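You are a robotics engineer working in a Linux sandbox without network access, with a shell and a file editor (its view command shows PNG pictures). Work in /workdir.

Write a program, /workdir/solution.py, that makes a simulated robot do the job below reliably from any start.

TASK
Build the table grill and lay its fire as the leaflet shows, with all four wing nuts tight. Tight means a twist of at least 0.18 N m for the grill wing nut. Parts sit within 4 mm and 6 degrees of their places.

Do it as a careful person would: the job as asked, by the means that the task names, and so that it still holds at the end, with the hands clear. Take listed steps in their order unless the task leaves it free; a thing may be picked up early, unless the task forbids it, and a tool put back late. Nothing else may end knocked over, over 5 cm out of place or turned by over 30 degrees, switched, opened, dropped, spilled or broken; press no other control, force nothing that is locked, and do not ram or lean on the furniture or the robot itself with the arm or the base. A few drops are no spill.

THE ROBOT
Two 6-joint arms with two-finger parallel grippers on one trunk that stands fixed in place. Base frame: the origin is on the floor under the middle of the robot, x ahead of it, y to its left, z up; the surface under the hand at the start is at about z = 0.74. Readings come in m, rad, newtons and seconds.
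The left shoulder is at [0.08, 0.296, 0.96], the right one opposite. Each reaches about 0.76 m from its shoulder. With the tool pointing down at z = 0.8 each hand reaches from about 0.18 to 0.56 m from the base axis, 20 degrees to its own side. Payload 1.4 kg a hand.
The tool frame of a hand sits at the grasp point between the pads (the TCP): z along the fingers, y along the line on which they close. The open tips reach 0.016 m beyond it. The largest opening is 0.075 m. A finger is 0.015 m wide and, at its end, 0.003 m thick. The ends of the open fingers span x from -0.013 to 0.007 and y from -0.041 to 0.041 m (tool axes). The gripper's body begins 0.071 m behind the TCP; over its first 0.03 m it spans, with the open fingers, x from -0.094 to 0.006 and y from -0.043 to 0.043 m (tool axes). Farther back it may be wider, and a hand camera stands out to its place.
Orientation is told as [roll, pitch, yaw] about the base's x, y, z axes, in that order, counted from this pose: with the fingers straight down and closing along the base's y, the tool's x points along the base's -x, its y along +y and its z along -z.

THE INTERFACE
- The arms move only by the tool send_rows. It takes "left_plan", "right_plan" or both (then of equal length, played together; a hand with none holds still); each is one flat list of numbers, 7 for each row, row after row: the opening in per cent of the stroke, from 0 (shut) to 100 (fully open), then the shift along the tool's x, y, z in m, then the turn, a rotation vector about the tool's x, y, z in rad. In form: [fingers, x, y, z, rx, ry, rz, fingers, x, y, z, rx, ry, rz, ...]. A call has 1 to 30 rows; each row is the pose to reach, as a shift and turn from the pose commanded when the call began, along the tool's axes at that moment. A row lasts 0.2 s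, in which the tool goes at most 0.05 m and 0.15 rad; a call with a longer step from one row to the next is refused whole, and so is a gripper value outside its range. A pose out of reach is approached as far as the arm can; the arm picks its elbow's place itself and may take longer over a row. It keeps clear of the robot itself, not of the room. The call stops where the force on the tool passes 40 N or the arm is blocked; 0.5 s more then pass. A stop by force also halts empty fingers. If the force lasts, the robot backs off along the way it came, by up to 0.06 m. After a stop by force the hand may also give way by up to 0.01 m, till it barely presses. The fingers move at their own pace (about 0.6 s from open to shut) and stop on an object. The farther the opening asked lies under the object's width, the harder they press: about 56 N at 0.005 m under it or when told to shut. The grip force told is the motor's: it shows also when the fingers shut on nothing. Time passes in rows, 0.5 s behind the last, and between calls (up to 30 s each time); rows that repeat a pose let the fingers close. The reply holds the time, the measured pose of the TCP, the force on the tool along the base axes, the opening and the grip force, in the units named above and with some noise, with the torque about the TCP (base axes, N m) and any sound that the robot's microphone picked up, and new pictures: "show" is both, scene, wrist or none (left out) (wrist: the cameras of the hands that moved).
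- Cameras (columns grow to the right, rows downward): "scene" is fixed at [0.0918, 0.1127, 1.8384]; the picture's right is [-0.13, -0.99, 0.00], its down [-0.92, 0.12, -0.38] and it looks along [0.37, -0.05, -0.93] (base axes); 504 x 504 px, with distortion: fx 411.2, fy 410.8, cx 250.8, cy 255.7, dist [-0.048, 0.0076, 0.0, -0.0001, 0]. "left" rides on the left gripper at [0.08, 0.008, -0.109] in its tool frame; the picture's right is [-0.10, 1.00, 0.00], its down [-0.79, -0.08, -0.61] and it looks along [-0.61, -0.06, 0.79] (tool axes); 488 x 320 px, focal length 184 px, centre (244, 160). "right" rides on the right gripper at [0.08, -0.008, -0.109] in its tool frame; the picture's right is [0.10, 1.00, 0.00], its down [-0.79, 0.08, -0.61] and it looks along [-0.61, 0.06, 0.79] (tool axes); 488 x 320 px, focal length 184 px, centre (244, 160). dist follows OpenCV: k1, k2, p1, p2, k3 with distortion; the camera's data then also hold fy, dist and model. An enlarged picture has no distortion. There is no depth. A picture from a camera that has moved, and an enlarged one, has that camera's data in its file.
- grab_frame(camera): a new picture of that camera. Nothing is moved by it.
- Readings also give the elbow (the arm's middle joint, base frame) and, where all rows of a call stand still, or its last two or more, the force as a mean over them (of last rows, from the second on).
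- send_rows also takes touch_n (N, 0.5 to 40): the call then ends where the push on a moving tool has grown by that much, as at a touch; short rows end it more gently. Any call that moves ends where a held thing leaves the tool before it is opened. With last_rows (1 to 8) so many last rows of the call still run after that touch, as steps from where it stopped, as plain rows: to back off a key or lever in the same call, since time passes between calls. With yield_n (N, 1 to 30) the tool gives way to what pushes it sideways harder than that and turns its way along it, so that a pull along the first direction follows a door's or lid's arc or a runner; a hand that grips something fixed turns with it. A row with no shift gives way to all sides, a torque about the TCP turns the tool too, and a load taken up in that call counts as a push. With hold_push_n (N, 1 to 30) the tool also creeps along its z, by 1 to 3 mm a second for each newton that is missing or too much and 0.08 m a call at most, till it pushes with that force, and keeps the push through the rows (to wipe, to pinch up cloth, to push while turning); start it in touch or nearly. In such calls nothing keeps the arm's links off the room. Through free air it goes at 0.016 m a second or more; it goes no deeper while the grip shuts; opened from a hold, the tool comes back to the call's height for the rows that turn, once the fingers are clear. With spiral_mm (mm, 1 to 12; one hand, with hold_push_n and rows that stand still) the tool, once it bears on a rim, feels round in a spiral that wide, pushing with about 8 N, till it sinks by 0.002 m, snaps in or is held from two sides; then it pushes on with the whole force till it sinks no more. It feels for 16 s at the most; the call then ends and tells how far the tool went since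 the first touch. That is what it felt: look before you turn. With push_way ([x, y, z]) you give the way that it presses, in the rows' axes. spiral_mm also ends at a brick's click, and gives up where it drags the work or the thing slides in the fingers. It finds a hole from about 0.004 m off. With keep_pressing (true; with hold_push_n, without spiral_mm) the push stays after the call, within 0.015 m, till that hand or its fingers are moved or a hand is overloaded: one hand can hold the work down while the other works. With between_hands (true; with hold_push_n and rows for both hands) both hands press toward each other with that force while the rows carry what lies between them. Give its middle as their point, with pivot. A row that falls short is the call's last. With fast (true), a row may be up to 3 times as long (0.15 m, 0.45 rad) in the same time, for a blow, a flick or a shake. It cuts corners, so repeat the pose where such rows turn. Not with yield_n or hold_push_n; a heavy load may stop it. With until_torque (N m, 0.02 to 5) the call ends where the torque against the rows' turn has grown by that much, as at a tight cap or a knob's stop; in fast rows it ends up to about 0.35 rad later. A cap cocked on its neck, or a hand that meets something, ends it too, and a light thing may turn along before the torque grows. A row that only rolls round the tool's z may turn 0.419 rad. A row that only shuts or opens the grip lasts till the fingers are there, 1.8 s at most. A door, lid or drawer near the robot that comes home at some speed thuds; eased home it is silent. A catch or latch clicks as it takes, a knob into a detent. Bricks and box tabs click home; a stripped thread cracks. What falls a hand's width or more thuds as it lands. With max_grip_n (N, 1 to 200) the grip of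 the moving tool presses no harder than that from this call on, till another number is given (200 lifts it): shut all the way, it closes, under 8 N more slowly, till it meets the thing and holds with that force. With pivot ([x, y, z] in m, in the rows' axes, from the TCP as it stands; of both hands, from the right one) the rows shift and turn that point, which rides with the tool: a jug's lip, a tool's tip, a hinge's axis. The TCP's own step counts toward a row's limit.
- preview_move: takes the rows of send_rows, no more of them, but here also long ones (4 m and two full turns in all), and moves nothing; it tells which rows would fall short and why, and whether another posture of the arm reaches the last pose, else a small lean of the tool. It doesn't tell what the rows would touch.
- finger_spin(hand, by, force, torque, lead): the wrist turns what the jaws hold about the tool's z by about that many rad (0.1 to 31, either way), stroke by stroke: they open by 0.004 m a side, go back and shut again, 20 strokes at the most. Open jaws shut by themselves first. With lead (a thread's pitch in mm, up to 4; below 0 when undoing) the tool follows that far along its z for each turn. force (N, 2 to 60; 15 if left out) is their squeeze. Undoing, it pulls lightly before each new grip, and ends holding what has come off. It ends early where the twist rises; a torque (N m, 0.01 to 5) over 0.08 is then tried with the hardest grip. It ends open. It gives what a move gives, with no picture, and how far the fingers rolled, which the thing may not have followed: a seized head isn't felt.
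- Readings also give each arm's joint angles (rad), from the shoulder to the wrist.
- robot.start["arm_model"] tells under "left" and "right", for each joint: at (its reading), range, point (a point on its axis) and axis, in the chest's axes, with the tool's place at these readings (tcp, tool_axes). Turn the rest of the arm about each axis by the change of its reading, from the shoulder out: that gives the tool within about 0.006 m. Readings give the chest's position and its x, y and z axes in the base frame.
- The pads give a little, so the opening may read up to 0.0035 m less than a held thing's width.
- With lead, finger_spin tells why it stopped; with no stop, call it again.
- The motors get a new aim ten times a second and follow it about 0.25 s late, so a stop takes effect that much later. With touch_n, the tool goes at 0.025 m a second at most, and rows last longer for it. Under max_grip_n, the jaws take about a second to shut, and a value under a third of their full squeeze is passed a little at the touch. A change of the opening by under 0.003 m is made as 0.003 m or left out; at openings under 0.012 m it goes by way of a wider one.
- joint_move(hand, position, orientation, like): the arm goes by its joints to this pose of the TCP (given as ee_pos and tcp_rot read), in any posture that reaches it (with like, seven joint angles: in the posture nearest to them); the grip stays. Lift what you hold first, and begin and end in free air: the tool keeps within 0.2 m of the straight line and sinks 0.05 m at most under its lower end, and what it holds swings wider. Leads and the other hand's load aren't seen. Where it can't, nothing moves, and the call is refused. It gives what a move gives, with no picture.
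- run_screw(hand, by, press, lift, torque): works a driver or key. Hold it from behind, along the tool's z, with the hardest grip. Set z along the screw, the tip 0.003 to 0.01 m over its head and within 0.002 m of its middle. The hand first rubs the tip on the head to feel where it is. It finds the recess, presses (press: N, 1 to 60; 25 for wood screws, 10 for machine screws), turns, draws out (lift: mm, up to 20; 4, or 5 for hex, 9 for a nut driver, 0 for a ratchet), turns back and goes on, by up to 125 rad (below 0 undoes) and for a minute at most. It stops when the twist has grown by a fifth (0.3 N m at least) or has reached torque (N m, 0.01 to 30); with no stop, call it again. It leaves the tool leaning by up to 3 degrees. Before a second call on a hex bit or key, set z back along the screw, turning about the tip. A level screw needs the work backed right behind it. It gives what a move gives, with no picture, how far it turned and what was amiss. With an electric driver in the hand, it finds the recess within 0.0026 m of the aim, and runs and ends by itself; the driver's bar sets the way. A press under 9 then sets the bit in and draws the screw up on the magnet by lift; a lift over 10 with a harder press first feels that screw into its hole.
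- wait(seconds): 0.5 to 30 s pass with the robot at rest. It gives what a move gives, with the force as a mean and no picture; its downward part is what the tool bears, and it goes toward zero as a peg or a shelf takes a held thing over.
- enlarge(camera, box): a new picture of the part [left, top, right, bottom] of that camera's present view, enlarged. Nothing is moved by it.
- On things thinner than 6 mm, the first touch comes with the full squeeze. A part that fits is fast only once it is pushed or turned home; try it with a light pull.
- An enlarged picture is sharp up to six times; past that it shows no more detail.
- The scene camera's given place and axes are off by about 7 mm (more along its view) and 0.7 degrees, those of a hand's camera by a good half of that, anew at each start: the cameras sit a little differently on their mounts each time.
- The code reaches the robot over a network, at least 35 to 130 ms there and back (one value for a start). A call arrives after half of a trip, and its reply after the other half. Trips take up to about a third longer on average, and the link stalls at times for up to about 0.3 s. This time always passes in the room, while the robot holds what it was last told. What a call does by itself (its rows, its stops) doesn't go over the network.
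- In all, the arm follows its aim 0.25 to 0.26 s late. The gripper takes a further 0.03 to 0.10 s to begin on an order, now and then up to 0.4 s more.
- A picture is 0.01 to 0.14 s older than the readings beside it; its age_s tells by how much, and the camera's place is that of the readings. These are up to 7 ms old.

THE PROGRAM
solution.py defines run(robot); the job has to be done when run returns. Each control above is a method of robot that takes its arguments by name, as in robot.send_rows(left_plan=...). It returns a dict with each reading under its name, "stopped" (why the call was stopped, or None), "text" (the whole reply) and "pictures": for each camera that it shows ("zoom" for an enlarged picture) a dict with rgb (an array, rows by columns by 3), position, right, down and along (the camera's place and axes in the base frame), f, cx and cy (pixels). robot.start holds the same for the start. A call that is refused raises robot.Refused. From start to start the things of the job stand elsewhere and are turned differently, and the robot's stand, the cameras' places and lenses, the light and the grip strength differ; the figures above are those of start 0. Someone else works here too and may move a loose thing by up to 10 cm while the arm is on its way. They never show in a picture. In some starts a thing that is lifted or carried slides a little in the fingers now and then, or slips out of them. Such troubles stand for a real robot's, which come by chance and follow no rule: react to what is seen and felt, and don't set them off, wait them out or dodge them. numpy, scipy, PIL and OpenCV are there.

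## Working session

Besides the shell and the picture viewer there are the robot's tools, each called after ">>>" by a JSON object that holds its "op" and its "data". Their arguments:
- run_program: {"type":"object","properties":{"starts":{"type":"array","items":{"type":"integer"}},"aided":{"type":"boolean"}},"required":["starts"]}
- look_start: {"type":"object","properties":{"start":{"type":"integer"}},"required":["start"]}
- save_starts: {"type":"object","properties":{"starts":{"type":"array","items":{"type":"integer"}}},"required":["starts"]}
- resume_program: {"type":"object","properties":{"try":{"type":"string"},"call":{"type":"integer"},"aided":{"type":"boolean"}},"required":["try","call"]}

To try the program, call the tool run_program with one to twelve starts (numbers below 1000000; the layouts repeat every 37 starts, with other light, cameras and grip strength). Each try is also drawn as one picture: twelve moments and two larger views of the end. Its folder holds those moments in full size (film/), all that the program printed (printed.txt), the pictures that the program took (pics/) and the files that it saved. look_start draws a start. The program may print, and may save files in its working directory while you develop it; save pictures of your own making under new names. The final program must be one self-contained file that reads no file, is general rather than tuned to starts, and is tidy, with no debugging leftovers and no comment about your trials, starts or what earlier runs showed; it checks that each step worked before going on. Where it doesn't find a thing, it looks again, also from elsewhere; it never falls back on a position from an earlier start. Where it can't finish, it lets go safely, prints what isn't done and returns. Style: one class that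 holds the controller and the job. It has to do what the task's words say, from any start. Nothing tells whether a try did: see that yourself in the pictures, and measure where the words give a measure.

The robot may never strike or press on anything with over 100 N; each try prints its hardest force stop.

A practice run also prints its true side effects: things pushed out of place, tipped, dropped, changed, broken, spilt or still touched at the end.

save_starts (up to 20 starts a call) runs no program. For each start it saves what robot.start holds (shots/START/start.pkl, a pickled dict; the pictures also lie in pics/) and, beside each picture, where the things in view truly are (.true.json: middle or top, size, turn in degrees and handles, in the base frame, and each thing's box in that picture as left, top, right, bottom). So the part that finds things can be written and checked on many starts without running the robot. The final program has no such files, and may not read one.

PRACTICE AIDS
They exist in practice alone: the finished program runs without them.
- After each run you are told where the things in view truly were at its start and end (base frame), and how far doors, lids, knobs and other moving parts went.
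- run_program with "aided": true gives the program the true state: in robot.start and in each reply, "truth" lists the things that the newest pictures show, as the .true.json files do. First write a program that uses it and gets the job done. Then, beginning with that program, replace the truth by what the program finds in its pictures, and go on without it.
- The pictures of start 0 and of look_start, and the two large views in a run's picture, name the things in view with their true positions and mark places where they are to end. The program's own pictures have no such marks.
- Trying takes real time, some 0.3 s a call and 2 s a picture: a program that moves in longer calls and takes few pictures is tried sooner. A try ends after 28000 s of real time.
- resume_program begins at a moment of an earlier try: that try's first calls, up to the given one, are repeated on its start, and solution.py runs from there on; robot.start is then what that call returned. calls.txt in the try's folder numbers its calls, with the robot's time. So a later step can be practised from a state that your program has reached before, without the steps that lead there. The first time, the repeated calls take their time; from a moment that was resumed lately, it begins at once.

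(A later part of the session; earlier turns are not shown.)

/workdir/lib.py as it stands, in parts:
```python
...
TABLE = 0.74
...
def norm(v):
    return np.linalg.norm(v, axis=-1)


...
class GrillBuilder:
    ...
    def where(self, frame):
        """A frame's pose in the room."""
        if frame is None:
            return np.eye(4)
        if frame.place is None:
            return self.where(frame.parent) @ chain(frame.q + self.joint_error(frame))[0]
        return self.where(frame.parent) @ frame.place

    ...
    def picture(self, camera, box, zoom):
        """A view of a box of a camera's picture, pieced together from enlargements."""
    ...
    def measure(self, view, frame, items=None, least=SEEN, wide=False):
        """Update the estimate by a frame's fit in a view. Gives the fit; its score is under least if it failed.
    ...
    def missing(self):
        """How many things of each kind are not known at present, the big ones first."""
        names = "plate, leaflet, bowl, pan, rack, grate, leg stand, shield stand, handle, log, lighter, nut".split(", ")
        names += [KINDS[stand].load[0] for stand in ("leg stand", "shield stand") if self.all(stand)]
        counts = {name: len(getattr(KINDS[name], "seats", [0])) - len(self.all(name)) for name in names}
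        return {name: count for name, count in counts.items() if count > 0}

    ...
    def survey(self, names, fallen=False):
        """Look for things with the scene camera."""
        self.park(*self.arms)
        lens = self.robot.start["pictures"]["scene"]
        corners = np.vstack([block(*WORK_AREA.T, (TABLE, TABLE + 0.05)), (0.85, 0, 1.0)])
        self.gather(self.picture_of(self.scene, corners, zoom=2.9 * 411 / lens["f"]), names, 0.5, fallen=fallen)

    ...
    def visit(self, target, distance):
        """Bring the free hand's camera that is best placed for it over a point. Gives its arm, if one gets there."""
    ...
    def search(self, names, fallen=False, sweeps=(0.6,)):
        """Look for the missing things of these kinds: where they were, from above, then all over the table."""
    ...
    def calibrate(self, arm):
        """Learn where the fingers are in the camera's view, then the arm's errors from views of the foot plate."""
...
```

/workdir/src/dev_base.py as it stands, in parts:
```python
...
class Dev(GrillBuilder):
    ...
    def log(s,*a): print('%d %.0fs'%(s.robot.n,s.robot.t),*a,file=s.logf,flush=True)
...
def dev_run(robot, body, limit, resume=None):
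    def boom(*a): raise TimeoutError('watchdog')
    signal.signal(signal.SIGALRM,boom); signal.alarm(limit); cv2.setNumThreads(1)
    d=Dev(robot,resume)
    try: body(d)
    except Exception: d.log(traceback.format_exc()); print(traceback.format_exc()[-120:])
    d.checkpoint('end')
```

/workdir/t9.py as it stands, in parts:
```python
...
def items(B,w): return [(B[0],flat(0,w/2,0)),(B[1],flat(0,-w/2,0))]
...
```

```bash
cd /workdir/src; cat 8_work.py
```

```text
    # ------------------------------------------------------------ taking and setting

    def approach(self, plan, heights=(0.022, 0.0)):
        """Bring the fingers to a part by these heights, looking at it on the way."""
        arm, part = plan.arm, plan.part
        planned = self.where(part)
        arm.opening = plan.opening
        self.tried.append((arm, planned @ plan.take))
        self.travel(arm, raised(planned @ plan.take, heights[0] + HOVER / 2))
        for height in (*heights, None):
            stand = part.parent if part.parent is not self.plate else None
            view = self.picture_of(arm.camera, self.corners(part, stand or part), 0.01 + (height or 0))
            if part.parent:
                self.measure(view, part.parent, least=0.45, wide=True)
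            if self.measure(view, part, wide=True).score < SEEN:
                self.forget(part)
                raise RuntimeError(f"the {part.kind} is not where it was")
            if norm(self.corners(part) - apply(planned, part.body.box)).max() > 0.016 and height:
                raise RuntimeError(f"the {part.kind} lies elsewhere than planned")
            if height is not None:
                self.move(arm, raised(self.where(part) @ plan.take, height))
        self.settle(arm, raised(self.where(part) @ plan.take, heights[-1]), JAWS, 0.0014, tries=4)

    def grasp(self, plan, squeeze):
        arm, part = plan.arm, plan.part
        actual = inv(self.where(arm.tool)) @ self.where(part)
        self.set_fingers(arm, 0, max_grip_n=squeeze)
        wedge = 0.03 * norm(rotvec(inv(plan.take) @ plan.hold))
        if not max(plan.width - 0.0045, 0.0008) < arm.width < plan.width + wedge + 0.003:
            self.set_fingers(arm, plan.opening)
            self.unsettle(part, arm.camera)
            raise RuntimeError(f"the fingers missed the {part.kind}")
        # The pads centre the part and square it up; along them it stays where it was.
        slide = unstep(pose(-PAD) @ actual @ plan.hold @ pose(PAD)) * (1, 0, 1, 0, 1, 0)
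        place = pose(PAD) @ step(slide) @ pose(-PAD) @ inv(plan.hold)
        self.put(part, arm.tool, place, spread_of((1.2, 0.6, 1), (40, 60, 25)), inv(place) @ pose(PAD))
        arm.held, arm.empty_bias, arm.release = part, arm.bias, plan.release

    def take(self, plan):
        """Grip a part and lift it. One that is taken aslant from a stand is held lightly till it is out."""
        arm, part, squeeze = plan.arm, plan.part, KINDS[plan.part.kind].squeeze
        lightly = part.parent is not None and not np.allclose(plan.take, plan.hold)
        self.approach(plan)
        self.grasp(plan, 12 if lightly else squeeze)
        part.seat = None
        self.move(arm, raised(self.where(arm.tool), HOVER), speed=0.35, learn=0.8)
        if lightly:
            self.set_fingers(arm, 0, max_grip_n=squeeze)
        self.see_held(self.picture_of(arm.camera, self.corners(part)), part)

    def see_held(self, view, part):
        """Measure a part in the fingers, in which it may have swung round. Gives the score."""
        score = self.measure(view, part, wide=True).score
        if score < 0.45:
            places = [pose(PAD, (0, swing, 0)) @ pose(-PAD) @ part.place for swing in np.arange(-5, 6) * 0.25]
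            score = self.best_of(view, part, places, spread_of(2, 60)).score
        return score

    def drag(self, plan):
        """Draw a part over the table with the shut fingers pressing on its top."""
        arm, part = plan.arm, plan.part
        self.approach(plan, (0.006,))
        start = self.where(arm.tool)
        low = raised(self.where(part) @ plan.take, -PRESS)
        path = np.r_[self.straight(arm, low), self.straight(arm, pose(plan.shift * 1.1) @ low, low)]
        self.drive(arm, path[leeway(path) > 0], 0.15, learn=0)
        part.place = flat(*(self.where(arm.tool) - start)[:2, 3], 0) @ part.place
        self.doubt(part, spread_of((6, 6, 0), (0, 0, 120)), pose(turn=part.place[:3, :3].T))
        self.withdraw(arm, 0.03)
        if self.look(arm.camera, part, 0.03).score < SEEN:
            self.forget(part)
        self.scan(part.place[:3, 3], [part.kind])

    def withdraw(self, arm, height=0.04):
        self.move(arm, self.lifted(arm, self.where(arm.tool), self.where(arm.tool)[2, 3] + height), speed=0.35)

    def steer(self, arm, seat, shift):
        """The tool's pose at which the held part has this shift from its seat."""
        return pose(shift) @ self.goal(arm.held.kind, seat) @ inv(arm.held.place)

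    def sight(self, arm, seat):
        """Measure the held part and what it is to meet in one view. Tells whether the grill was seen."""
        part = arm.held
        view = self.picture_of(arm.camera, self.corners(part, self.plate))
        score = self.see_held(view, part)
        seen = self.measure(view, self.plate, least=0.45, wide=True).score > 0.45
        for guide in self.guides(part.kind, seat):
            self.measure(view, guide)
        if part.kind == "shield":  # which its own hand's camera sees only on edge
            view = self.picture_of(self.scene, self.corners(part, *self.all("bowl")), zoom=4.5)
            scores = [self.measure(view, thing, least=0.45).score for thing in (self.plate, *self.all("bowl"), part)]
            score = max(score, scores[-1])
        if score < 0.4:
            raise RuntimeError(f"the {part.kind} is not seen in the fingers")
        return seen

    def offset(self, arm, seat):
        """The held part's step from its seat, in the axes of the room."""
        goal, actual = self.goal(arm.held.kind, seat), self.where(arm.held)
        return np.r_[(actual - goal)[:3, 3], rotvec(actual @ inv(goal))]

    def hover(self, plan, shift):
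        """Line the held part up at this shift from its seat."""
        arm, part = plan.arm, plan.part
        foot = apply(part.place, part.body.box[part.body.box[:, 2] < 0.001])
        self.move(arm, self.steer(arm, plan.seat, shift), speed=0.3)
        for _ in range(2):
            self.sight(arm, plan.seat)
            if self.settle(arm, self.steer(arm, plan.seat, shift), foot, KINDS[part.kind].play * MM, 0.3, 3):
                break

    def lower(self, plan, shift, speed=0.1):
        """Lower the held part toward this shift from its seat. Gives the step from the seat that is then seen."""
        self.move(plan.arm, self.steer(plan.arm, plan.seat, shift), speed, learn=0)
        self.sight(plan.arm, plan.seat)
        return self.offset(plan.arm, plan.seat)

    def enter(self, plan):
        """Bring the held part into what guides it; each try that lands on the rim teaches the next its aim."""
        this = KINDS[plan.part.kind]
        lead = touch = this.lead * MM
        aside = np.zeros(2)
        for attempt in range(10):
            self.hover(plan, (*aside, touch + 0.004 + 0.02 * this.body.high[0]))
            offset = self.lower(plan, (*aside, touch - this.push * MM))
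            highest = offset[2] + abs(offset[3:5]) @ this.body.high[1::-1]
            if highest < lead - 0.0022:
                return offset
            touch = np.clip(offset[2], lead, lead + 0.004)
            dither = 0.0002 * min(attempt, 4) * np.array([np.cos(2.4 * attempt), np.sin(2.4 * attempt)])
            aside = np.clip(aside - 0.6 * (offset[:2] - dither), -0.003, 0.003)
        raise RuntimeError(f"the {plan.part.kind} does not go in")

    def set_in(self, plan):
        """Carry the held part to its seat and set it down there."""
        arm, name = plan.arm, plan.part.kind
        self.travel(arm, self.steer(arm, plan.seat, UP * (KINDS[name].lead * MM + 0.02)))
        if not self.sight(arm, plan.seat):
            self.find_plate()
            raise RuntimeError("the grill is not where it was")
        offset, rest = self.enter(plan), THREAD if name == "nut" else 0
        if offset[2] > rest + 0.02:
            offset = self.lower(plan, UP * (rest + 0.008), 0.2)
        for depth, over in ((0.002, 0.0015), (0.007, 0.0015), (0.014, 0.002), (0.025, 0.003)):
            if offset[2] > rest + over and norm(offset[:2]) < 0.0035:
                offset = self.lower(plan, UP * (rest - depth), 0.12)
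        if abs(offset[2] - rest) > 0.003 or norm(offset[:2]) > 0.0035:
            raise RuntimeError(f"the {name} does not go home")

    def let_go(self, arm, parent):
        """End any push and open the fingers; the part is then thought to stay on this parent where it is."""
        part = arm.held
        self.put(part, parent, inv(self.where(parent)) @ self.where(part), spread_of(1.2, (15, 15, 30)))
        arm.held, arm.bias = None, arm.empty_bias
        self.drive(arm, [arm.joints.q], learn=0)
        self.set_fingers(arm, arm.release)

    def set_down(self, arm, spot):
        """Put the held part down at this pose."""
        part = arm.held
        self.travel(arm, raised(spot @ inv(part.place), 0.025))
        self.look(arm.camera, part)
        self.move(arm, raised(spot @ inv(part.place), -0.005), speed=0.15, learn=0)
        self.let_go(arm, None)
        place = flat(*part.place[:2, 3], spot[2, 3], yaw_of(part.place))
        self.put(part, None, place, spread_of((3, 3, 0.2), (2, 2, 50)))
        self.withdraw(arm)

    def put_aside(self, arm):
        """Set the held part down on the free spot that its grip reaches best."""
        spots = [turn for spot in islice(self.free_spots(arm.held), 100) for turn in turns_of(arm.held.kind, spot)]
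        tools, cloud = np.reshape(spots, (-1, 4, 4)) @ inv(arm.held.place), self.cloud(arm.held)
        costs = self.strain(arm, tools, 0.025)
        for i in np.argsort(costs):
            if costs[i] < np.inf and hand_clearance(tools[i], arm.release, cloud) > 0.001:
                return self.set_down(arm, spots[i])
        raise RuntimeError(f"there is no room to set the {arm.held.kind} down")

    def leave(self, plan):
        """Let go of a part on its seat, and see that it sits there."""
        arm, part = plan.arm, plan.part
        self.let_go(arm, self.plate)
        part.seat, part.turned, part.tight = plan.seat, 0.0, False
        part.place = flat(*part.place[:2, 3], plan.seat[2, 3] + THREAD * (part.kind == "nut"), yaw_of(part.place))
        self.withdraw(arm)
        if not self.sitting(arm, [part]):
            self.inspect([part])

    def sitting(self, arm, parts):
        """Those of these parts that a hand's camera clearly sees on their seats."""
        view = self.picture_of(arm.camera, self.corners(*parts, self.plate))
        self.measure(view, self.plate, least=0.45, wide=True)
        for part in parts:
            part.score = self.measure(view, part, wide=True).score
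        return [part for part in parts if part.score > 0.62 and not self.astray(part)]

    def astray(self, part):
        """Whether a part is farther from its seat than it may be, with a margin for the error of seeing."""
        off = inv(self.goal(part.kind, part.seat)) @ self.where(part)
        centre, turn = part.body.box.mean(0), rotvec(off) * (1, 1, part.kind not in ("nut", "lighter"))
        shift = apply(off, centre) - centre
        if part.kind == "nut":
            shift[2] = max(shift[2] - THREAD, 0)
        return norm(shift) > 0.0032 or norm(turn) > 0.085

    def inspect(self, parts):
        """Look at seated parts from above; one that is off its seat, or gone, counts as loose again."""
        for distance in (0.22, 0.27):
            arm = parts and self.visit(self.corners(*parts).mean(0), distance)
            if arm:
                good = self.sitting(arm, parts)
                parts = [part for part in parts if part not in good]
        for part in parts:
            if part.score < 0.45:
                self.forget(part)
            elif self.astray(part):
                part.seat = None
            else:
                continue
            raise RuntimeError(f"the {part.kind} does not sit in its place")

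    # ------------------------------------------------------------ the wing nuts

    def widest_stroke(self, nut):
        """The arm, the tilt and the first and last yaw with which a hand can turn a nut farthest."""
        centre, cloud, choices = apply(self.where(nut), NUT_GRIP), self.cloud(nut), []
        cloud = cloud[cloud[:, 2] > centre[2] - 0.008]
        for arm in self.arms:
            yaws = np.arctan2(*(centre - arm.foot[:3, 3])[1::-1]) + np.arange(2.4, -2.4, -0.1)
            for tilt in np.arange(0, 0.7, 0.11):
                tools = np.array([tool_pose(centre, yaw, tilt) @ pose(-PAD) for yaw in yaws])
                free = [room > 0.04 and hand_clearance(tool, 0.046, cloud) > 0.004
                        for room, tool in zip(leeway(self.posture(arm, tools)), tools)]
                for first, last in np.flatnonzero(np.diff([False, *free, False])).reshape(-1, 2):
                    span = yaws[first] - yaws[last - 1]
                    spare = max(span - 3.5, 0) / 2
                    choices.append((min(span, 3.5) - tilt, arm, tilt, yaws[first] - spare, yaws[last - 1] + spare))
        if not choices:
            raise RuntimeError("a wing nut cannot be reached")
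        return max(choices, key=lambda choice: choice[0])[1:]

    def twist(self, arm, nut, tilt, first, last, lift=0.0, speed=1.0, **options):
        """Turn the tool about a nut's stud from one yaw to another."""
        centre = apply(self.where(nut), NUT_GRIP) + UP * lift
        tools = [tool_pose(centre, yaw, tilt) @ pose(-PAD) for yaw in np.linspace(first, last, 25)[1:]]
        return self.drive(arm, self.posture(arm, np.array(tools)), speed, learn=0, **options)

    def hand_yaw(self, arm, near):
        T = self.where(arm.tool)
        return near + wrap(np.arctan2(-T[0, 1], T[1, 1]) - near)

    def find_wings(self, arm, nut):
        """See how a nut stands on its stud."""
        view = self.picture_of(arm.camera, self.corners(nut), 0.045)
        self.measure(view, self.plate, least=0.45)
        self.put(nut, self.plate, flat(*nut.place[:3, 3], yaw_of(nut.place)), spread_of(0.8, (10, 10, 80)))
        if self.measure(view, nut).score < 0.6:
            places = [nut.place @ flat(0, 0, 0, turn) for turn in np.arange(8) * PI / 8]
            if self.best_of(view, nut, places, spread_of(1.5, (0, 0, 120))).score < SEEN:
                self.withdraw(arm, 0.025)
                self.inspect([nut])
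                raise RuntimeError("a wing nut was lost from sight")

    def stroke(self, arm, nut, tilt, first, last):
        """Turn the gripped nut on. Tells whether it has come tight."""
        quick = nut.turned + first - last < TURNS - 2
        stopped = self.twist(arm, nut, tilt, first, last, -0.001, 2.8 if quick else 0.8, fast=quick, until_torque=0.22)
        for _ in range(8 if stopped else 0):
            yaw = self.hand_yaw(arm, (first + last) / 2)
            if yaw < last + 0.05:
                break
            self.twist(arm, nut, tilt, yaw, yaw - 0.12, speed=0.4)
            if self.reply[f"{arm.name}_ft_torque"][2] > TIGHT:
                return True
        return False

    def tighten(self, nut):
        """Turn a nut down its thread, stroke by stroke, till it bears the twist."""
        arm, tilt, top, bottom = self.widest_stroke(nut)
        yaw = None
        for _ in range(70):
            # The pads take the hub or the wings' tips, whichever lets the stroke begin sooner.
            wings = yaw_of(self.where(nut))
            quarters = np.floor((top + 0.2 - wings) / (PI / 2))
            first = min(wings + quarters * PI / 2, top)
            last = max(bottom, first - PI if top - first < 0.5 else top - 0.15 - PI)
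            arm.opening = 0.048
            if yaw is None:
                self.travel(arm, raised(tool_pose(apply(self.where(nut), NUT_GRIP), first, tilt) @ pose(-PAD), 0.022))
            else:
                self.twist(arm, nut, tilt, yaw, first, 0.003, 2.8, fast=True)
            self.find_wings(arm, nut)
            grip = tool_pose(apply(self.where(nut), NUT_GRIP), first, tilt) @ pose(-PAD)
            self.move(arm, grip, speed=0.4)
            self.settle(arm, grip, JAWS, 0.0022, tries=2)
            self.set_fingers(arm, 0, max_grip_n=200)
            first = self.hand_yaw(arm, first)
            tight = self.stroke(arm, nut, tilt, first, last)
            yaw = self.hand_yaw(arm, (first + last) / 2)
            nut.turned += first - yaw
            nut.place = nut.place @ flat(0, 0, (yaw - first) / (2 * PI) * MM, yaw - first)
            arm.opening = 0.048
            self.drive(arm, [arm.joints.q], learn=0)
            if tight:
                self.withdraw(arm, 0.025)
                self.find_wings(arm, nut)
                if nut.place[2, 3] < nut.seat[2, 3] + 0.002:
                    nut.tight = True
                    return
                yaw = None
        raise RuntimeError("a wing nut does not come tight")

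    # ------------------------------------------------------------ the job

    def prepare(self):
        """Find the things and learn the errors of the arms and the cameras."""
        self.survey(list(self.missing()))
        self.search(["plate"], sweeps=(0.6, 0.45))
        if not self.plate:
            raise RuntimeError("the foot plate is not found")
        for arm in self.arms:
            self.calibrate(arm)
        self.search(list(self.missing()))

    def find_pockets(self, bowl):
        """See from near by on which side the bowl has its pockets."""
        arm = self.visit(self.where(bowl)[:3, 3], 0.25) or self.visit(self.where(bowl)[:3, 3], 0.32)
        view = self.picture_of(arm.camera if arm else self.scene, self.corners(bowl), 0.03)
        self.measure(view, bowl, wide=True)
        if self.best_of(view, bowl, [bowl.place, bowl.place @ flat(0, 0, 0, PI)], np.zeros(6)).score < SEEN:
            self.forget(bowl)
            raise RuntimeError("the bowl is not where it was")

    def give_up_on(self, name):
        """Forget the loose parts of a kind, to find them anew; one that is out of all reach is passed over then."""
        for part in self.loose(name):
            if part.parent is None and self.distance(part.place[:3, 3]) > 0.66:
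                self.phantoms.append(part)
            self.forget(part)
        raise RuntimeError(f"no grip brings the {name} to its place")

    def mount(self, plan):
        """Take a part and put it in its place, trying anew from above if it does not go in."""
        self.take(plan)
        for left in range(6 if plan.part.kind == "shield" else 2)[::-1]:
            try:
                self.set_in(plan)
                break
            except RuntimeError:
                if not (left and plan.arm.held):
                    raise
                self.withdraw(plan.arm, KINDS[plan.part.kind].lead * MM + 0.01)
        self.leave(plan)

    def shift_on(self, name):
        """Bring a loose part to its place or, where no grip does that well, to one from where it goes better."""
        if name == "bowl":
            self.find_pockets(self.loose(name)[0])
        plan = self.plan_step(name)
        relay = self.plan_relay(name, plan)
        hard = [] if relay and relay.cost < 8 or plan and plan.cost < 8 else self.loose(name)
        drag = next(filter(None, (self.plan_drag(part) for part in hard if part.parent is None)), None)
        if drag:
            self.drag(drag)
        elif relay:
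            self.take(relay)
            self.set_down(relay.arm, relay.spot)
        elif plan:
            self.mount(plan)
        else:
            self.give_up_on(name)

    def advance(self, name):
        """Do the next piece of work in the step for a kind of part. Tells whether the step is done."""
        seated = [part for part in self.all(name) if part.seat is not None]
        slack = [part for part in seated if name == "nut" and not part.tight]
        if slack:
            self.tighten(slack[0])
        elif len(seated) == len(KINDS[name].seats):
            self.inspect(self.all("log") + seated if name == "lighter" else [])
            return True
        elif not self.loose(name):
            self.search([other for other in self.missing() if other.startswith(name)], True, (0.6, 0.45))
            if not self.loose(name):
                raise RuntimeError(f"the {name} is not found")
        else:
            self.shift_on(name)
            self.tried = []
        return False

    def recover(self):
        """After a trouble: free the hands, lift them clear, and look for what has gone astray."""
        for arm in self.arms:
            if arm.held:
                self.withdraw(arm, 0.02)
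                self.put_aside(arm)
            elif not arm.parked:
                self.set_fingers(arm, max(arm.opening, arm.width + 0.01))
                self.withdraw(arm, 0.03)
        self.search(list(self.missing()), True, sweeps=())

    def build(self):
        """Work through the leaflet. Gives the steps that are not done."""
        left, troubles, troubled, ready = ORDER, 0, False, False
        for _ in range(150):
            try:
                if troubled:
                    self.recover()
                troubled = False
                if not ready:
                    self.prepare()
                    ready = True
                # A step whose part has left its seat again is taken up anew.
                undone = [name for name in ORDER if name in left or self.loose(name) or name in self.missing()]
                if self.advance(undone[0]):
                    left, troubles = undone[1:], 0
            except (RuntimeError, ValueError, self.robot.Refused) as trouble:
                print(f"Trouble: {trouble}")
                troubles, troubled = troubles + 1, True
            if not left or troubles > 12:
                break
        return left

    def finish(self):
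        """Set down what a hand may still hold, and take both hands clear."""
        for arm, action in product(self.arms, (self.put_aside, self.park)):
            try:
                if arm.held or action == self.park:
                    action(arm)
            except (RuntimeError, ValueError, self.robot.Refused) as trouble:
                print(f"Trouble: {trouble}")


def run(robot):
    builder = GrillBuilder(robot)
    left = builder.build()
    builder.finish()
    print(f"Not done: {', '.join(left)}." if left else "The grill is built and its fire is laid.")
```

```bash
cd /workdir; ls; ls runs | tail -20; cat t25.py 2>/dev/null || cat src/../*/t25.py | head -60; ls lay | head -40; ls runs/036_start5 runs/036_start5/o | head -60; nproc; free -m
```

```text
__pycache__
cal0.pkl
cal2.pkl
cal4.pkl
cal5.pkl
closeups.py
cu.pkl
dev.py
dev2.py
ed.py
geo.py
kin.py
lay
lg.sh
lib.py
mk.py
mont.py
parfit.py
parts.py
pics
plan.pkl
runs
shots
solution.py
src
start0
t1.py
t10.py
t11.py
t12.py
t13.py
t14.py
t15.py
t16.py
t17.py
t18.py
t19.py
t2.py
t20.py
t21.py
t22.py
t23.py
t24.py
t25.py
t26.py
t27.py
t28.py
t29.py
t3.py
t4.py
t5.py
t6.py
t7.py
t8.py
t9.py
v
viz.py
019_start1
020_start1
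021_start1
022_start1
023_start0
024_start1
025_start1
026_start1
027_start1
028_start1
029_start1
030_start1
031_start1
032_start1
033_start1
034_start1
036_start17
036_start18
036_start5
036_start6
# layouts -> lay/N.pkl  (list of (kind, 4x4)) from truth + detector
from lib import *
import pickle,json,sys,os
os.makedirs('lay',exist_ok=True)
K={'grill foot plate':'plate','ash pan':'pan','fire bowl':'bowl','grill handle':'handle','charcoal grate':'grate','charcoal log':'log','wood-wool firelighter':'lighter','cooking rack':'rack'}
for s in map(int,sys.argv[1:]):
    st=pickle.load(open(f'shots/{s}/start.pkl','rb')); tr=[]
    for c in ('scene','left','right'):
        t=json.load(open(f'shots/{s}/pics/000_{c}.true.json')); t=t['things'] if isinstance(t,dict) else t
        for x in t:
            if all(x['centre']!=y['centre'] for y in tr): tr.append(x)
    L=[(K[x['name']],flat(*x['centre'][:2],TABLE,np.radians(x['yaw']))) for x in tr if x['name'] in K]
    legs=np.array([x['centre'] for x in tr if x['name']=='grill leg']); d=legs[-1]-legs[0]
    L.append(('leg stand',flat(*legs.mean(0)[:2],TABLE,np.arctan2(d[1],d[0]))))
    if os.path.exists(f'runs/011_start{s}/survey.pkl'): v=view_of(pickle.load(open(f'runs/011_start{s}/survey.pkl','rb'))[0][1])
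    else:
        p=st['pictures']['scene']; j=json.load(open(f'shots/{s}/pics/000_scene.json'))
        M=np.array([[p['f'],0,p['cx']],[0,j.get('fy',p['f']),p['cy']],[0,0,1]]); N=M.copy(); N[:2]*=2; N[1,1]=N[0,0]
        mp=cv2.initUndistortRectifyMap(M,np.array(j['dist'],float),None,N,(1008,1008),cv2.CV_32FC1)
        v=view_of([dict(p,rgb=cv2.remap(p['rgb'],*mp,cv2.INTER_CUBIC),f=N[0,0],cx=N[0,2],cy=N[1,2])])
    eye=v.told
    # align the eye to the truth by the plate
    P=[T for k,T in L if k=='plate'][0]
    f=align(v,[(KINDS[k].looks,inv(P)@T) for k,T in L if k in('plate','pan','grate','handle','leg stand')],inv(eye)@P,np.diag(spread_of((12,12,8),(8,8,12))))
    if f.score>.35: eye=P@inv(f.T)
    scr=[(KINDS['trunk'].body,inv(eye),.002)]+[(KINDS[k].looks,inv(eye)@T,.002) for k,T in L]; S=f'{s} {f.score:.2f} n{len(L)}'
    for n,c in (('leaflet',1),('shield stand',1),('nut',4)):
        got=[]; S+=f' {n}:'
        for m,W in recognise(v,eye,n,scr,count=2*c+4):
            if any(norm(W[:2,3]-g[:2,3])<.03 for g in got) or len(got)==c: continue
            S+=' %d'%(m*100); got.append(W)
            if m>.25: L.append((n,flat(*W[:2,3],TABLE,yaw_of(W)))); scr.append((KINDS[n].looks,inv(eye)@W,.001))
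    print(S); pickle.dump(L,open(f'lay/{s}.pkl','wb'))
0.pkl
1.pkl
10.pkl
11.pkl
12.pkl
13.pkl
14.pkl
15.pkl
16.pkl
17.pkl
18.pkl
19.pkl
2.pkl
20.pkl
21.pkl
22.pkl
23.pkl
24.pkl
3.pkl
4.pkl
5.pkl
6.pkl
7.pkl
8.pkl
9.pkl
runs/036_start5:
calls.log
calls.txt
ck
film
film.png
log.txt
o
pics
printed.txt
solution.py

runs/036_start5/o:
0008.jpg
0011.jpg
0013.jpg
0015.jpg
0020.jpg
0025.jpg
0030.jpg
0034.jpg
0036.jpg
0038.jpg
0043.jpg
0048.jpg
0053.jpg
0059.jpg
0065.jpg
0070.jpg
0075.jpg
0082.jpg
0087.jpg
0092.jpg
0097.jpg
0101.jpg
0104.jpg
0107.jpg
0112.jpg
0113.jpg
2
               total        used        free      shared  buff/cache   available
Mem:            3984         342        3621          13         250        3642
Swap:              0           0           0
```

View /workdir/runs/036_start5/o/0008.jpg

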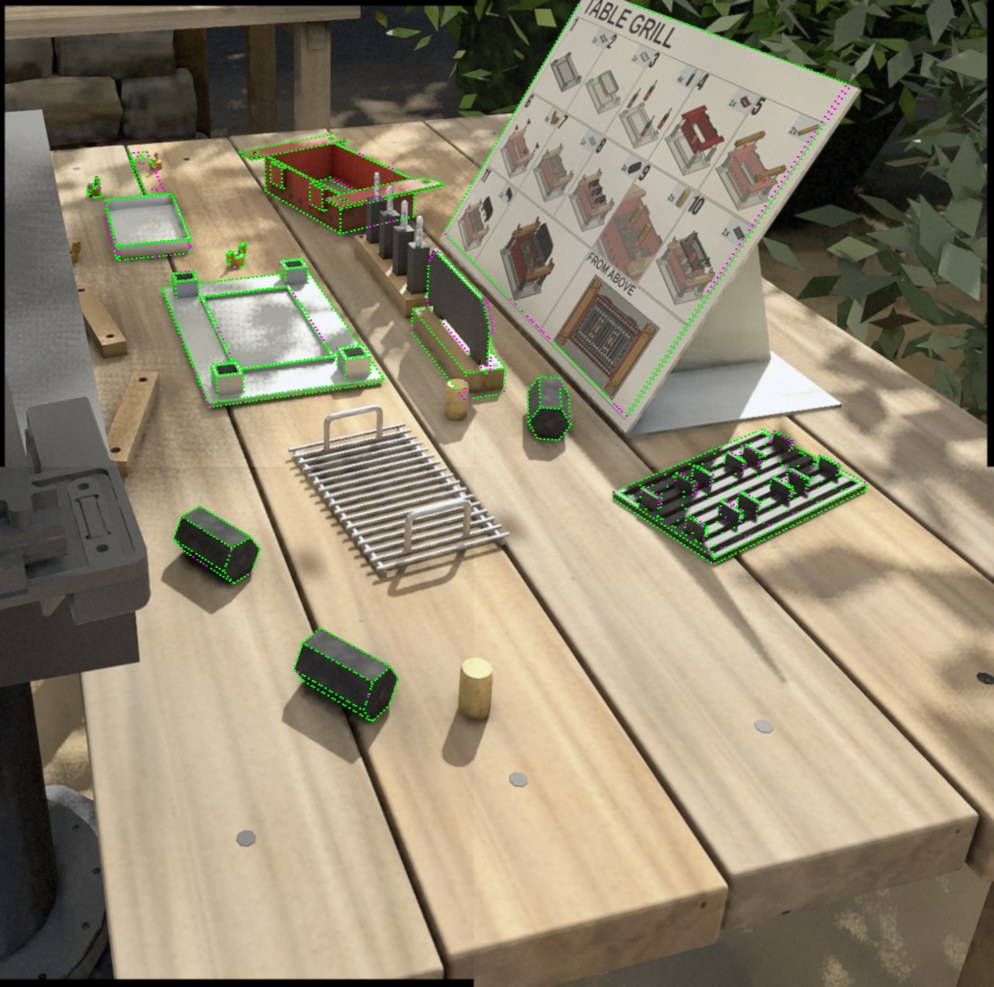

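```bash
cd /workdir; cat mont.py; cat lg.sh; cat mk.py; head -70 runs/036_start5/log.txt | cut -c1-150; ls runs/036_start5/pics | head -20
```

```text
import sys, cv2, numpy as np
# usage: mont.py out cols scale files...
out, cols, sc = sys.argv[1], int(sys.argv[2]), float(sys.argv[3])
ims=[cv2.imread(f) for f in sys.argv[4:]]
names=sys.argv[4:]
ims=[cv2.resize(i,None,fx=sc,fy=sc,interpolation=cv2.INTER_CUBIC if sc>1 else cv2.INTER_AREA) for i in ims]
h=max(i.shape[0] for i in ims); w=max(i.shape[1] for i in ims)
rows=(len(ims)+cols-1)//cols
M=np.zeros((rows*h,cols*w,3),np.uint8)
for k,i in enumerate(ims):
    r,c=divmod(k,cols); M[r*h:r*h+i.shape[0],c*w:c*w+i.shape[1]]=i
    cv2.putText(M,names[k].split('/')[-1][:-4],(c*w+3,r*h+12),0,0.4,(0,255,255),1)
cv2.imwrite(out,M)
#!/bin/bash
# lg.sh run [pattern] : compact log
grep -v "   see " runs/$1/log.txt | sed 's/  */ /g; s/\[ /[/g' | cut -c1-${W:-150}
import sys,glob
# mk.py [dev tail] -> solution.py ; always writes lib.py (no tail) for offline use
src='\n\n'.join(open(f).read() for f in sorted(glob.glob('/workdir/src/[0-9]_*.py')))
open('/workdir/lib.py','w').write(src)
if len(sys.argv)>1:
    tail=''.join('\n\n'+open('/workdir/src/'+f+'.py').read() for f in sys.argv[1:] if f!='final')
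    open('/workdir/solution.py','w').write(src+tail)
8 9s    see plate 10 0.81 554 [-1.9  0.4 -0.9  1.6  0.5  0. ] m0.3
8 9s ADOPT leaflet [581.5  37.7 738. ] up 1.0
8 9s    see leaflet 11 0.61 331 [-1.3 -2.2  0.7 -1.7 -1.1 -1. ] m0.6
8 9s ADOPT bowl [481.2 360.4 740.9] up 1.0
8 9s    see bowl 12 0.84 386 [ 2.6 -1.6 -0.2  1.8 -2.   1.1] m0.8
8 9s ADOPT pan [250.9 330.3 740.3] up 1.0
8 9s    see pan 13 0.66 177 [-0.2  0.   0.3  0.2 -1.7 -4. ] m0.4
8 9s ADOPT grate [ 597.1 -301.9  739.8] up 1.0
8 9s    see grate 14 0.71 586 [ 1.7  1.3 -1.5 -0.7  2.1 -0.9] m1.1
8 9s ADOPT shield stand [473.2 -58.2 741.1] up 1.0
8 9s    see shield stand 15 0.63 196 [-1.4  0.6  0.4 -1.4 -0.   1.5] m0.4
8 9s ADOPT handle [272.5 505.5 739.8] up 1.0
8 9s    see handle 17 0.64 45 [-0.  -3.9 -0.   0.2  0.   1.8] m0.3
8 9s ADOPT handle [272.2 523.5 739.9] up 1.0
8 9s    see handle 18 0.46 19 [ 0.6 -1.8 -0.  -0.1  0.   7. ] m0.2
8 9s ADOPT log [ 508.8 -168.3  737.7] up 1.0
8 9s    see log 19 0.87 75 [-0.2 -3.2 -0.8 -0.5  0.2 -1.6] m0.4
8 9s ADOPT log [ 271.4 -418.2  739.7] up 1.0
8 9s    see log 20 0.81 131 [ 0.8  0.5 -0.8  0.3  0.2  1. ] m0.3
8 9s ADOPT log [ 222.4 -280.1  739.7] up 1.0
8 9s    see log 21 0.79 106 [ 0.8  0.9 -0.8 -0.1 -0.1  1.5] m0.2
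8 9s ADOPT nut [204.9 473.9 740. ] up 1.0
8 9s    see nut 22 0.74 33 [  0.1   0.2  -0.2   0.    0.1 -10.3] m0.2
8 9s ADOPT nut [328.5 201.3 741.1] up 1.0
8 9s    see nut 23 0.84 40 [ 0.6  0.3 -0.   0.3  0.2 -7.2] m0.1
11 27s    see left tool 0.67 169 [-0.   0.  -0.1 -0.6 -0.8 -0.4] m0.2
13 28s    see left tool 0.57 201 [ 0.  -0.  -0.  -0.4 -1.7 -0.2] m0.3
15 29s    see left tool 0.60 197 [ 0.1 -0.  -0.2 -0.5 -1.3  0. ] m0.5
20 34s    see plate 10 0.82 731 [-0.2  0.3 -0.  -0.5  0.9  0.1] m0.0
25 41s    see plate 10 0.79 817 [ 0.  -0.  -0.   0.   0.4  0.3] m0.0
30 45s    see plate 10 0.77 776 [-0.  -0.   0.  -1.   0.5  0.1] m0.1
34 55s    see right tool 0.62 179 [ 0.   0.  -0.   0.8  0.2  0.6] m0.2
36 56s    see right tool 0.45 208 [ 0.2  0.  -0.1  1.8 -2.5  1.2] m0.7
38 58s    see right tool 0.58 212 [ 0.   0.  -0.1  0.5 -1.8  0.4] m0.5
43 61s    see plate 10 0.79 713 [ 1.8  3.5 -0.1  5.1 -0.3 -8.6] m0.2
48 67s    see plate 10 0.80 809 [ 0.   0.  -0.1  0.5 -0.1 -0.1] m0.0
53 71s    see plate 10 0.75 815 [ 1.   2.1 -0.5 -2.3  7.  -6. ] m1.4
53 71s   scan [560. 200.]
59 83s    see leaflet 11 0.49 187 [-11.7  -8.4  -3.   -8.   21.7  -7. ] m2.6
59 83s    see bowl 12 0.89 324 [ 0.   0.   0.1 -0.7 -1.3  0.4] m0.2
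59 83s ADOPT leg stand [480.1 121.5 740.1] up 1.0
59 83s    see leg stand 24 0.74 272 [ 0.   0.   0.1  4.1 -0.2 -0.5] m0.7
59 83s   scan [560. -50.]
65 95s    see leaflet 11 0.76 177 [-4.7 -0.2 -7.4 -7.5 12.4  3.6] m1.6
65 95s    see shield stand 15 0.24 288 [-3.1  1.6  0.4 -1.1  0.2  2.2] m1.9
65 95s    see log 19 0.84 114 [-0.8  0.4  1.7  1.4 -1.5  1.1] m0.5
65 95s    see leg stand 24 0.69 516 [ 0.  -3.2  1.  -3.   2.7  9. ] m1.1
65 95s   scan [ 560. -320.]
70 98s    see grate 14 0.74 539 [-0.  -0.   0.3  0.6 -0.8  0.9] m0.2
70 98s    see log 19 0.86 102 [-0.9  0.2  0.1 -0.1  0.3 -1.1] m0.5
70 98s   scan [ 300. -350.]
75 104s    see log 20 0.78 91 [-2.4  1.  -1.5  2.8  4.9 -0.4] m0.7
75 104s    see log 21 0.81 122 [-0.2 -0.2 -1.2 -1.6  1.2  0.5] m0.4
75 104s   scan [300. -80.]
82 116s    see plate 10 0.81 680 [ 2.3  2.1  2.1  6.5 -4.1 -3.1] m1.1
82 116s    see shield stand 15 0.00 0 [0. 0. 0. 0. 0. 0.] m0.0
82 116s   scan [300. 200.]
87 120s    see plate 10 0.85 569 [-1.5  0.3 -1.4 -3.1  2.   4.8] m0.8
87 120s    see pan 13 0.83 305 [ 0.2  0.4 -0.4  0.2  0.7 -1.7] m0.5
87 120s    see nut 23 0.81 66 [-0.2 -0.4  0.  -0.1  0.1 -5.5] m0.3
87 120s    see leg stand 24 0.70 512 [-0.1  0.6  1.2  1.5  0.8  0.9] m1.5
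87 120s ADOPT nut [165.3 261.6 739.9] up 1.0
87 120s    see nut 29 0.89 63 [-0.  -0.  -0.1  0.   0.   2.6] m0.1
87 120s   scan [300. 480.]
92 123s    see pan 13 0.89 227 [-1.8  2.7 -0.5  5.7  3.6  1.5] m0.9
92 123s    see handle 17 0.37 45 [ 0.8 -2.   0.  -0.1 -0.2  5.8] m0.8
92 123s    see handle 18 0.33 136 [  2.8   1.6  -0.   -0.3  -0.1 -20.2] m1.8
92 123s FORGET handle 18 [276.7 513.3 740. ]
92 123s    see nut 22 0.88 63 [ -2.3  -0.2   0.1   0.3  -0.2 -10.5] m0.8
92 123s ADOPT nut [293.5 549.5 740. ] up 1.0
000_left.json
000_left.png
000_right.json
000_right.png
000_scene.json
000_scene.png
006_zoom.json
006_zoom.png
007_zoom.json
007_zoom.png
008_zoom.json
008_zoom.png
009_zoom.json
009_zoom.png
013_zoom.json
013_zoom.png
015_zoom.json
015_zoom.png
017_zoom.json
017_zoom.png
```

```bash
cd /workdir; cat > src/dev_x7.py <<'EOF'
def body(d):
    out=[]; truths={}
    tap=d.robot; raw=tap.r
    def note():
        for n,l in tap.true.items():
            for t in l: truths[(n,)+tuple(np.round(t['centre'],3))]=t
    def dump(v,tag):
        note()
        out.append(dict(tag=tag,jpg=cv2.imencode('.png',np.clip(v.rgb+.5,0,255).astype(np.uint8))[1],f=v.f,centre=v.centre,size=v.size,told=v.told,eye=d.where(v.camera),cam=v.camera.name,
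                        tools=[(a.name,d.where(a.tool),a.width) for a in d.arms],things=[(t.kind,d.where(t)) for t in d.things]))
    keep=[]; old=d.gather
    def g(v,*a,**k): keep.append(v); return old(v,*a,**k)
    d.gather=g
    d.survey(list(d.missing())); d.gather=old; dump(keep[0],'survey')
    d.search(["plate"], sweeps=(0.6, 0.45))
    for arm in d.arms: d.calibrate(arm)
    out[0]['eye2']=d.where(d.scene); out[0]['things2']=[(t.kind,d.where(t)) for t in d.things]
    for x,y in [(.6,-.1),(.6,-.36),(.42,-.36),(.24,-.36),(.24,-.1),(.42,-.1),(.42,.18),(.24,.18),(.24,.46),(.42,.46),(.6,.46),(.6,.18)]:
        try: arm=d.visit(np.array([x,y,TABLE]),0.32)
        except (RuntimeError,d.robot.Refused) as e: d.log('TROUBLE',x,y,repr(e)[:100]); continue
        if not arm: d.log('no view',x,y); continue
        v=d.picture(arm.camera,((0,0),(488,320)),1.9)
        for t in list(d.things):
            if t.parent is None and t.kind in('plate','bowl','pan','grate','log') and norm(t.place[:2,3]-(x,y))<.25: d.measure(v,t,least=.65)
        dump(v,(x,y))
    pickle.dump((out,list(truths.values())),open('bench.pkl','wb'))
def run(robot): dev_run(robot,body,1500)
EOF
python3 mk.py dev_base dev_show dev_x7
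```

```text
(no output)
```

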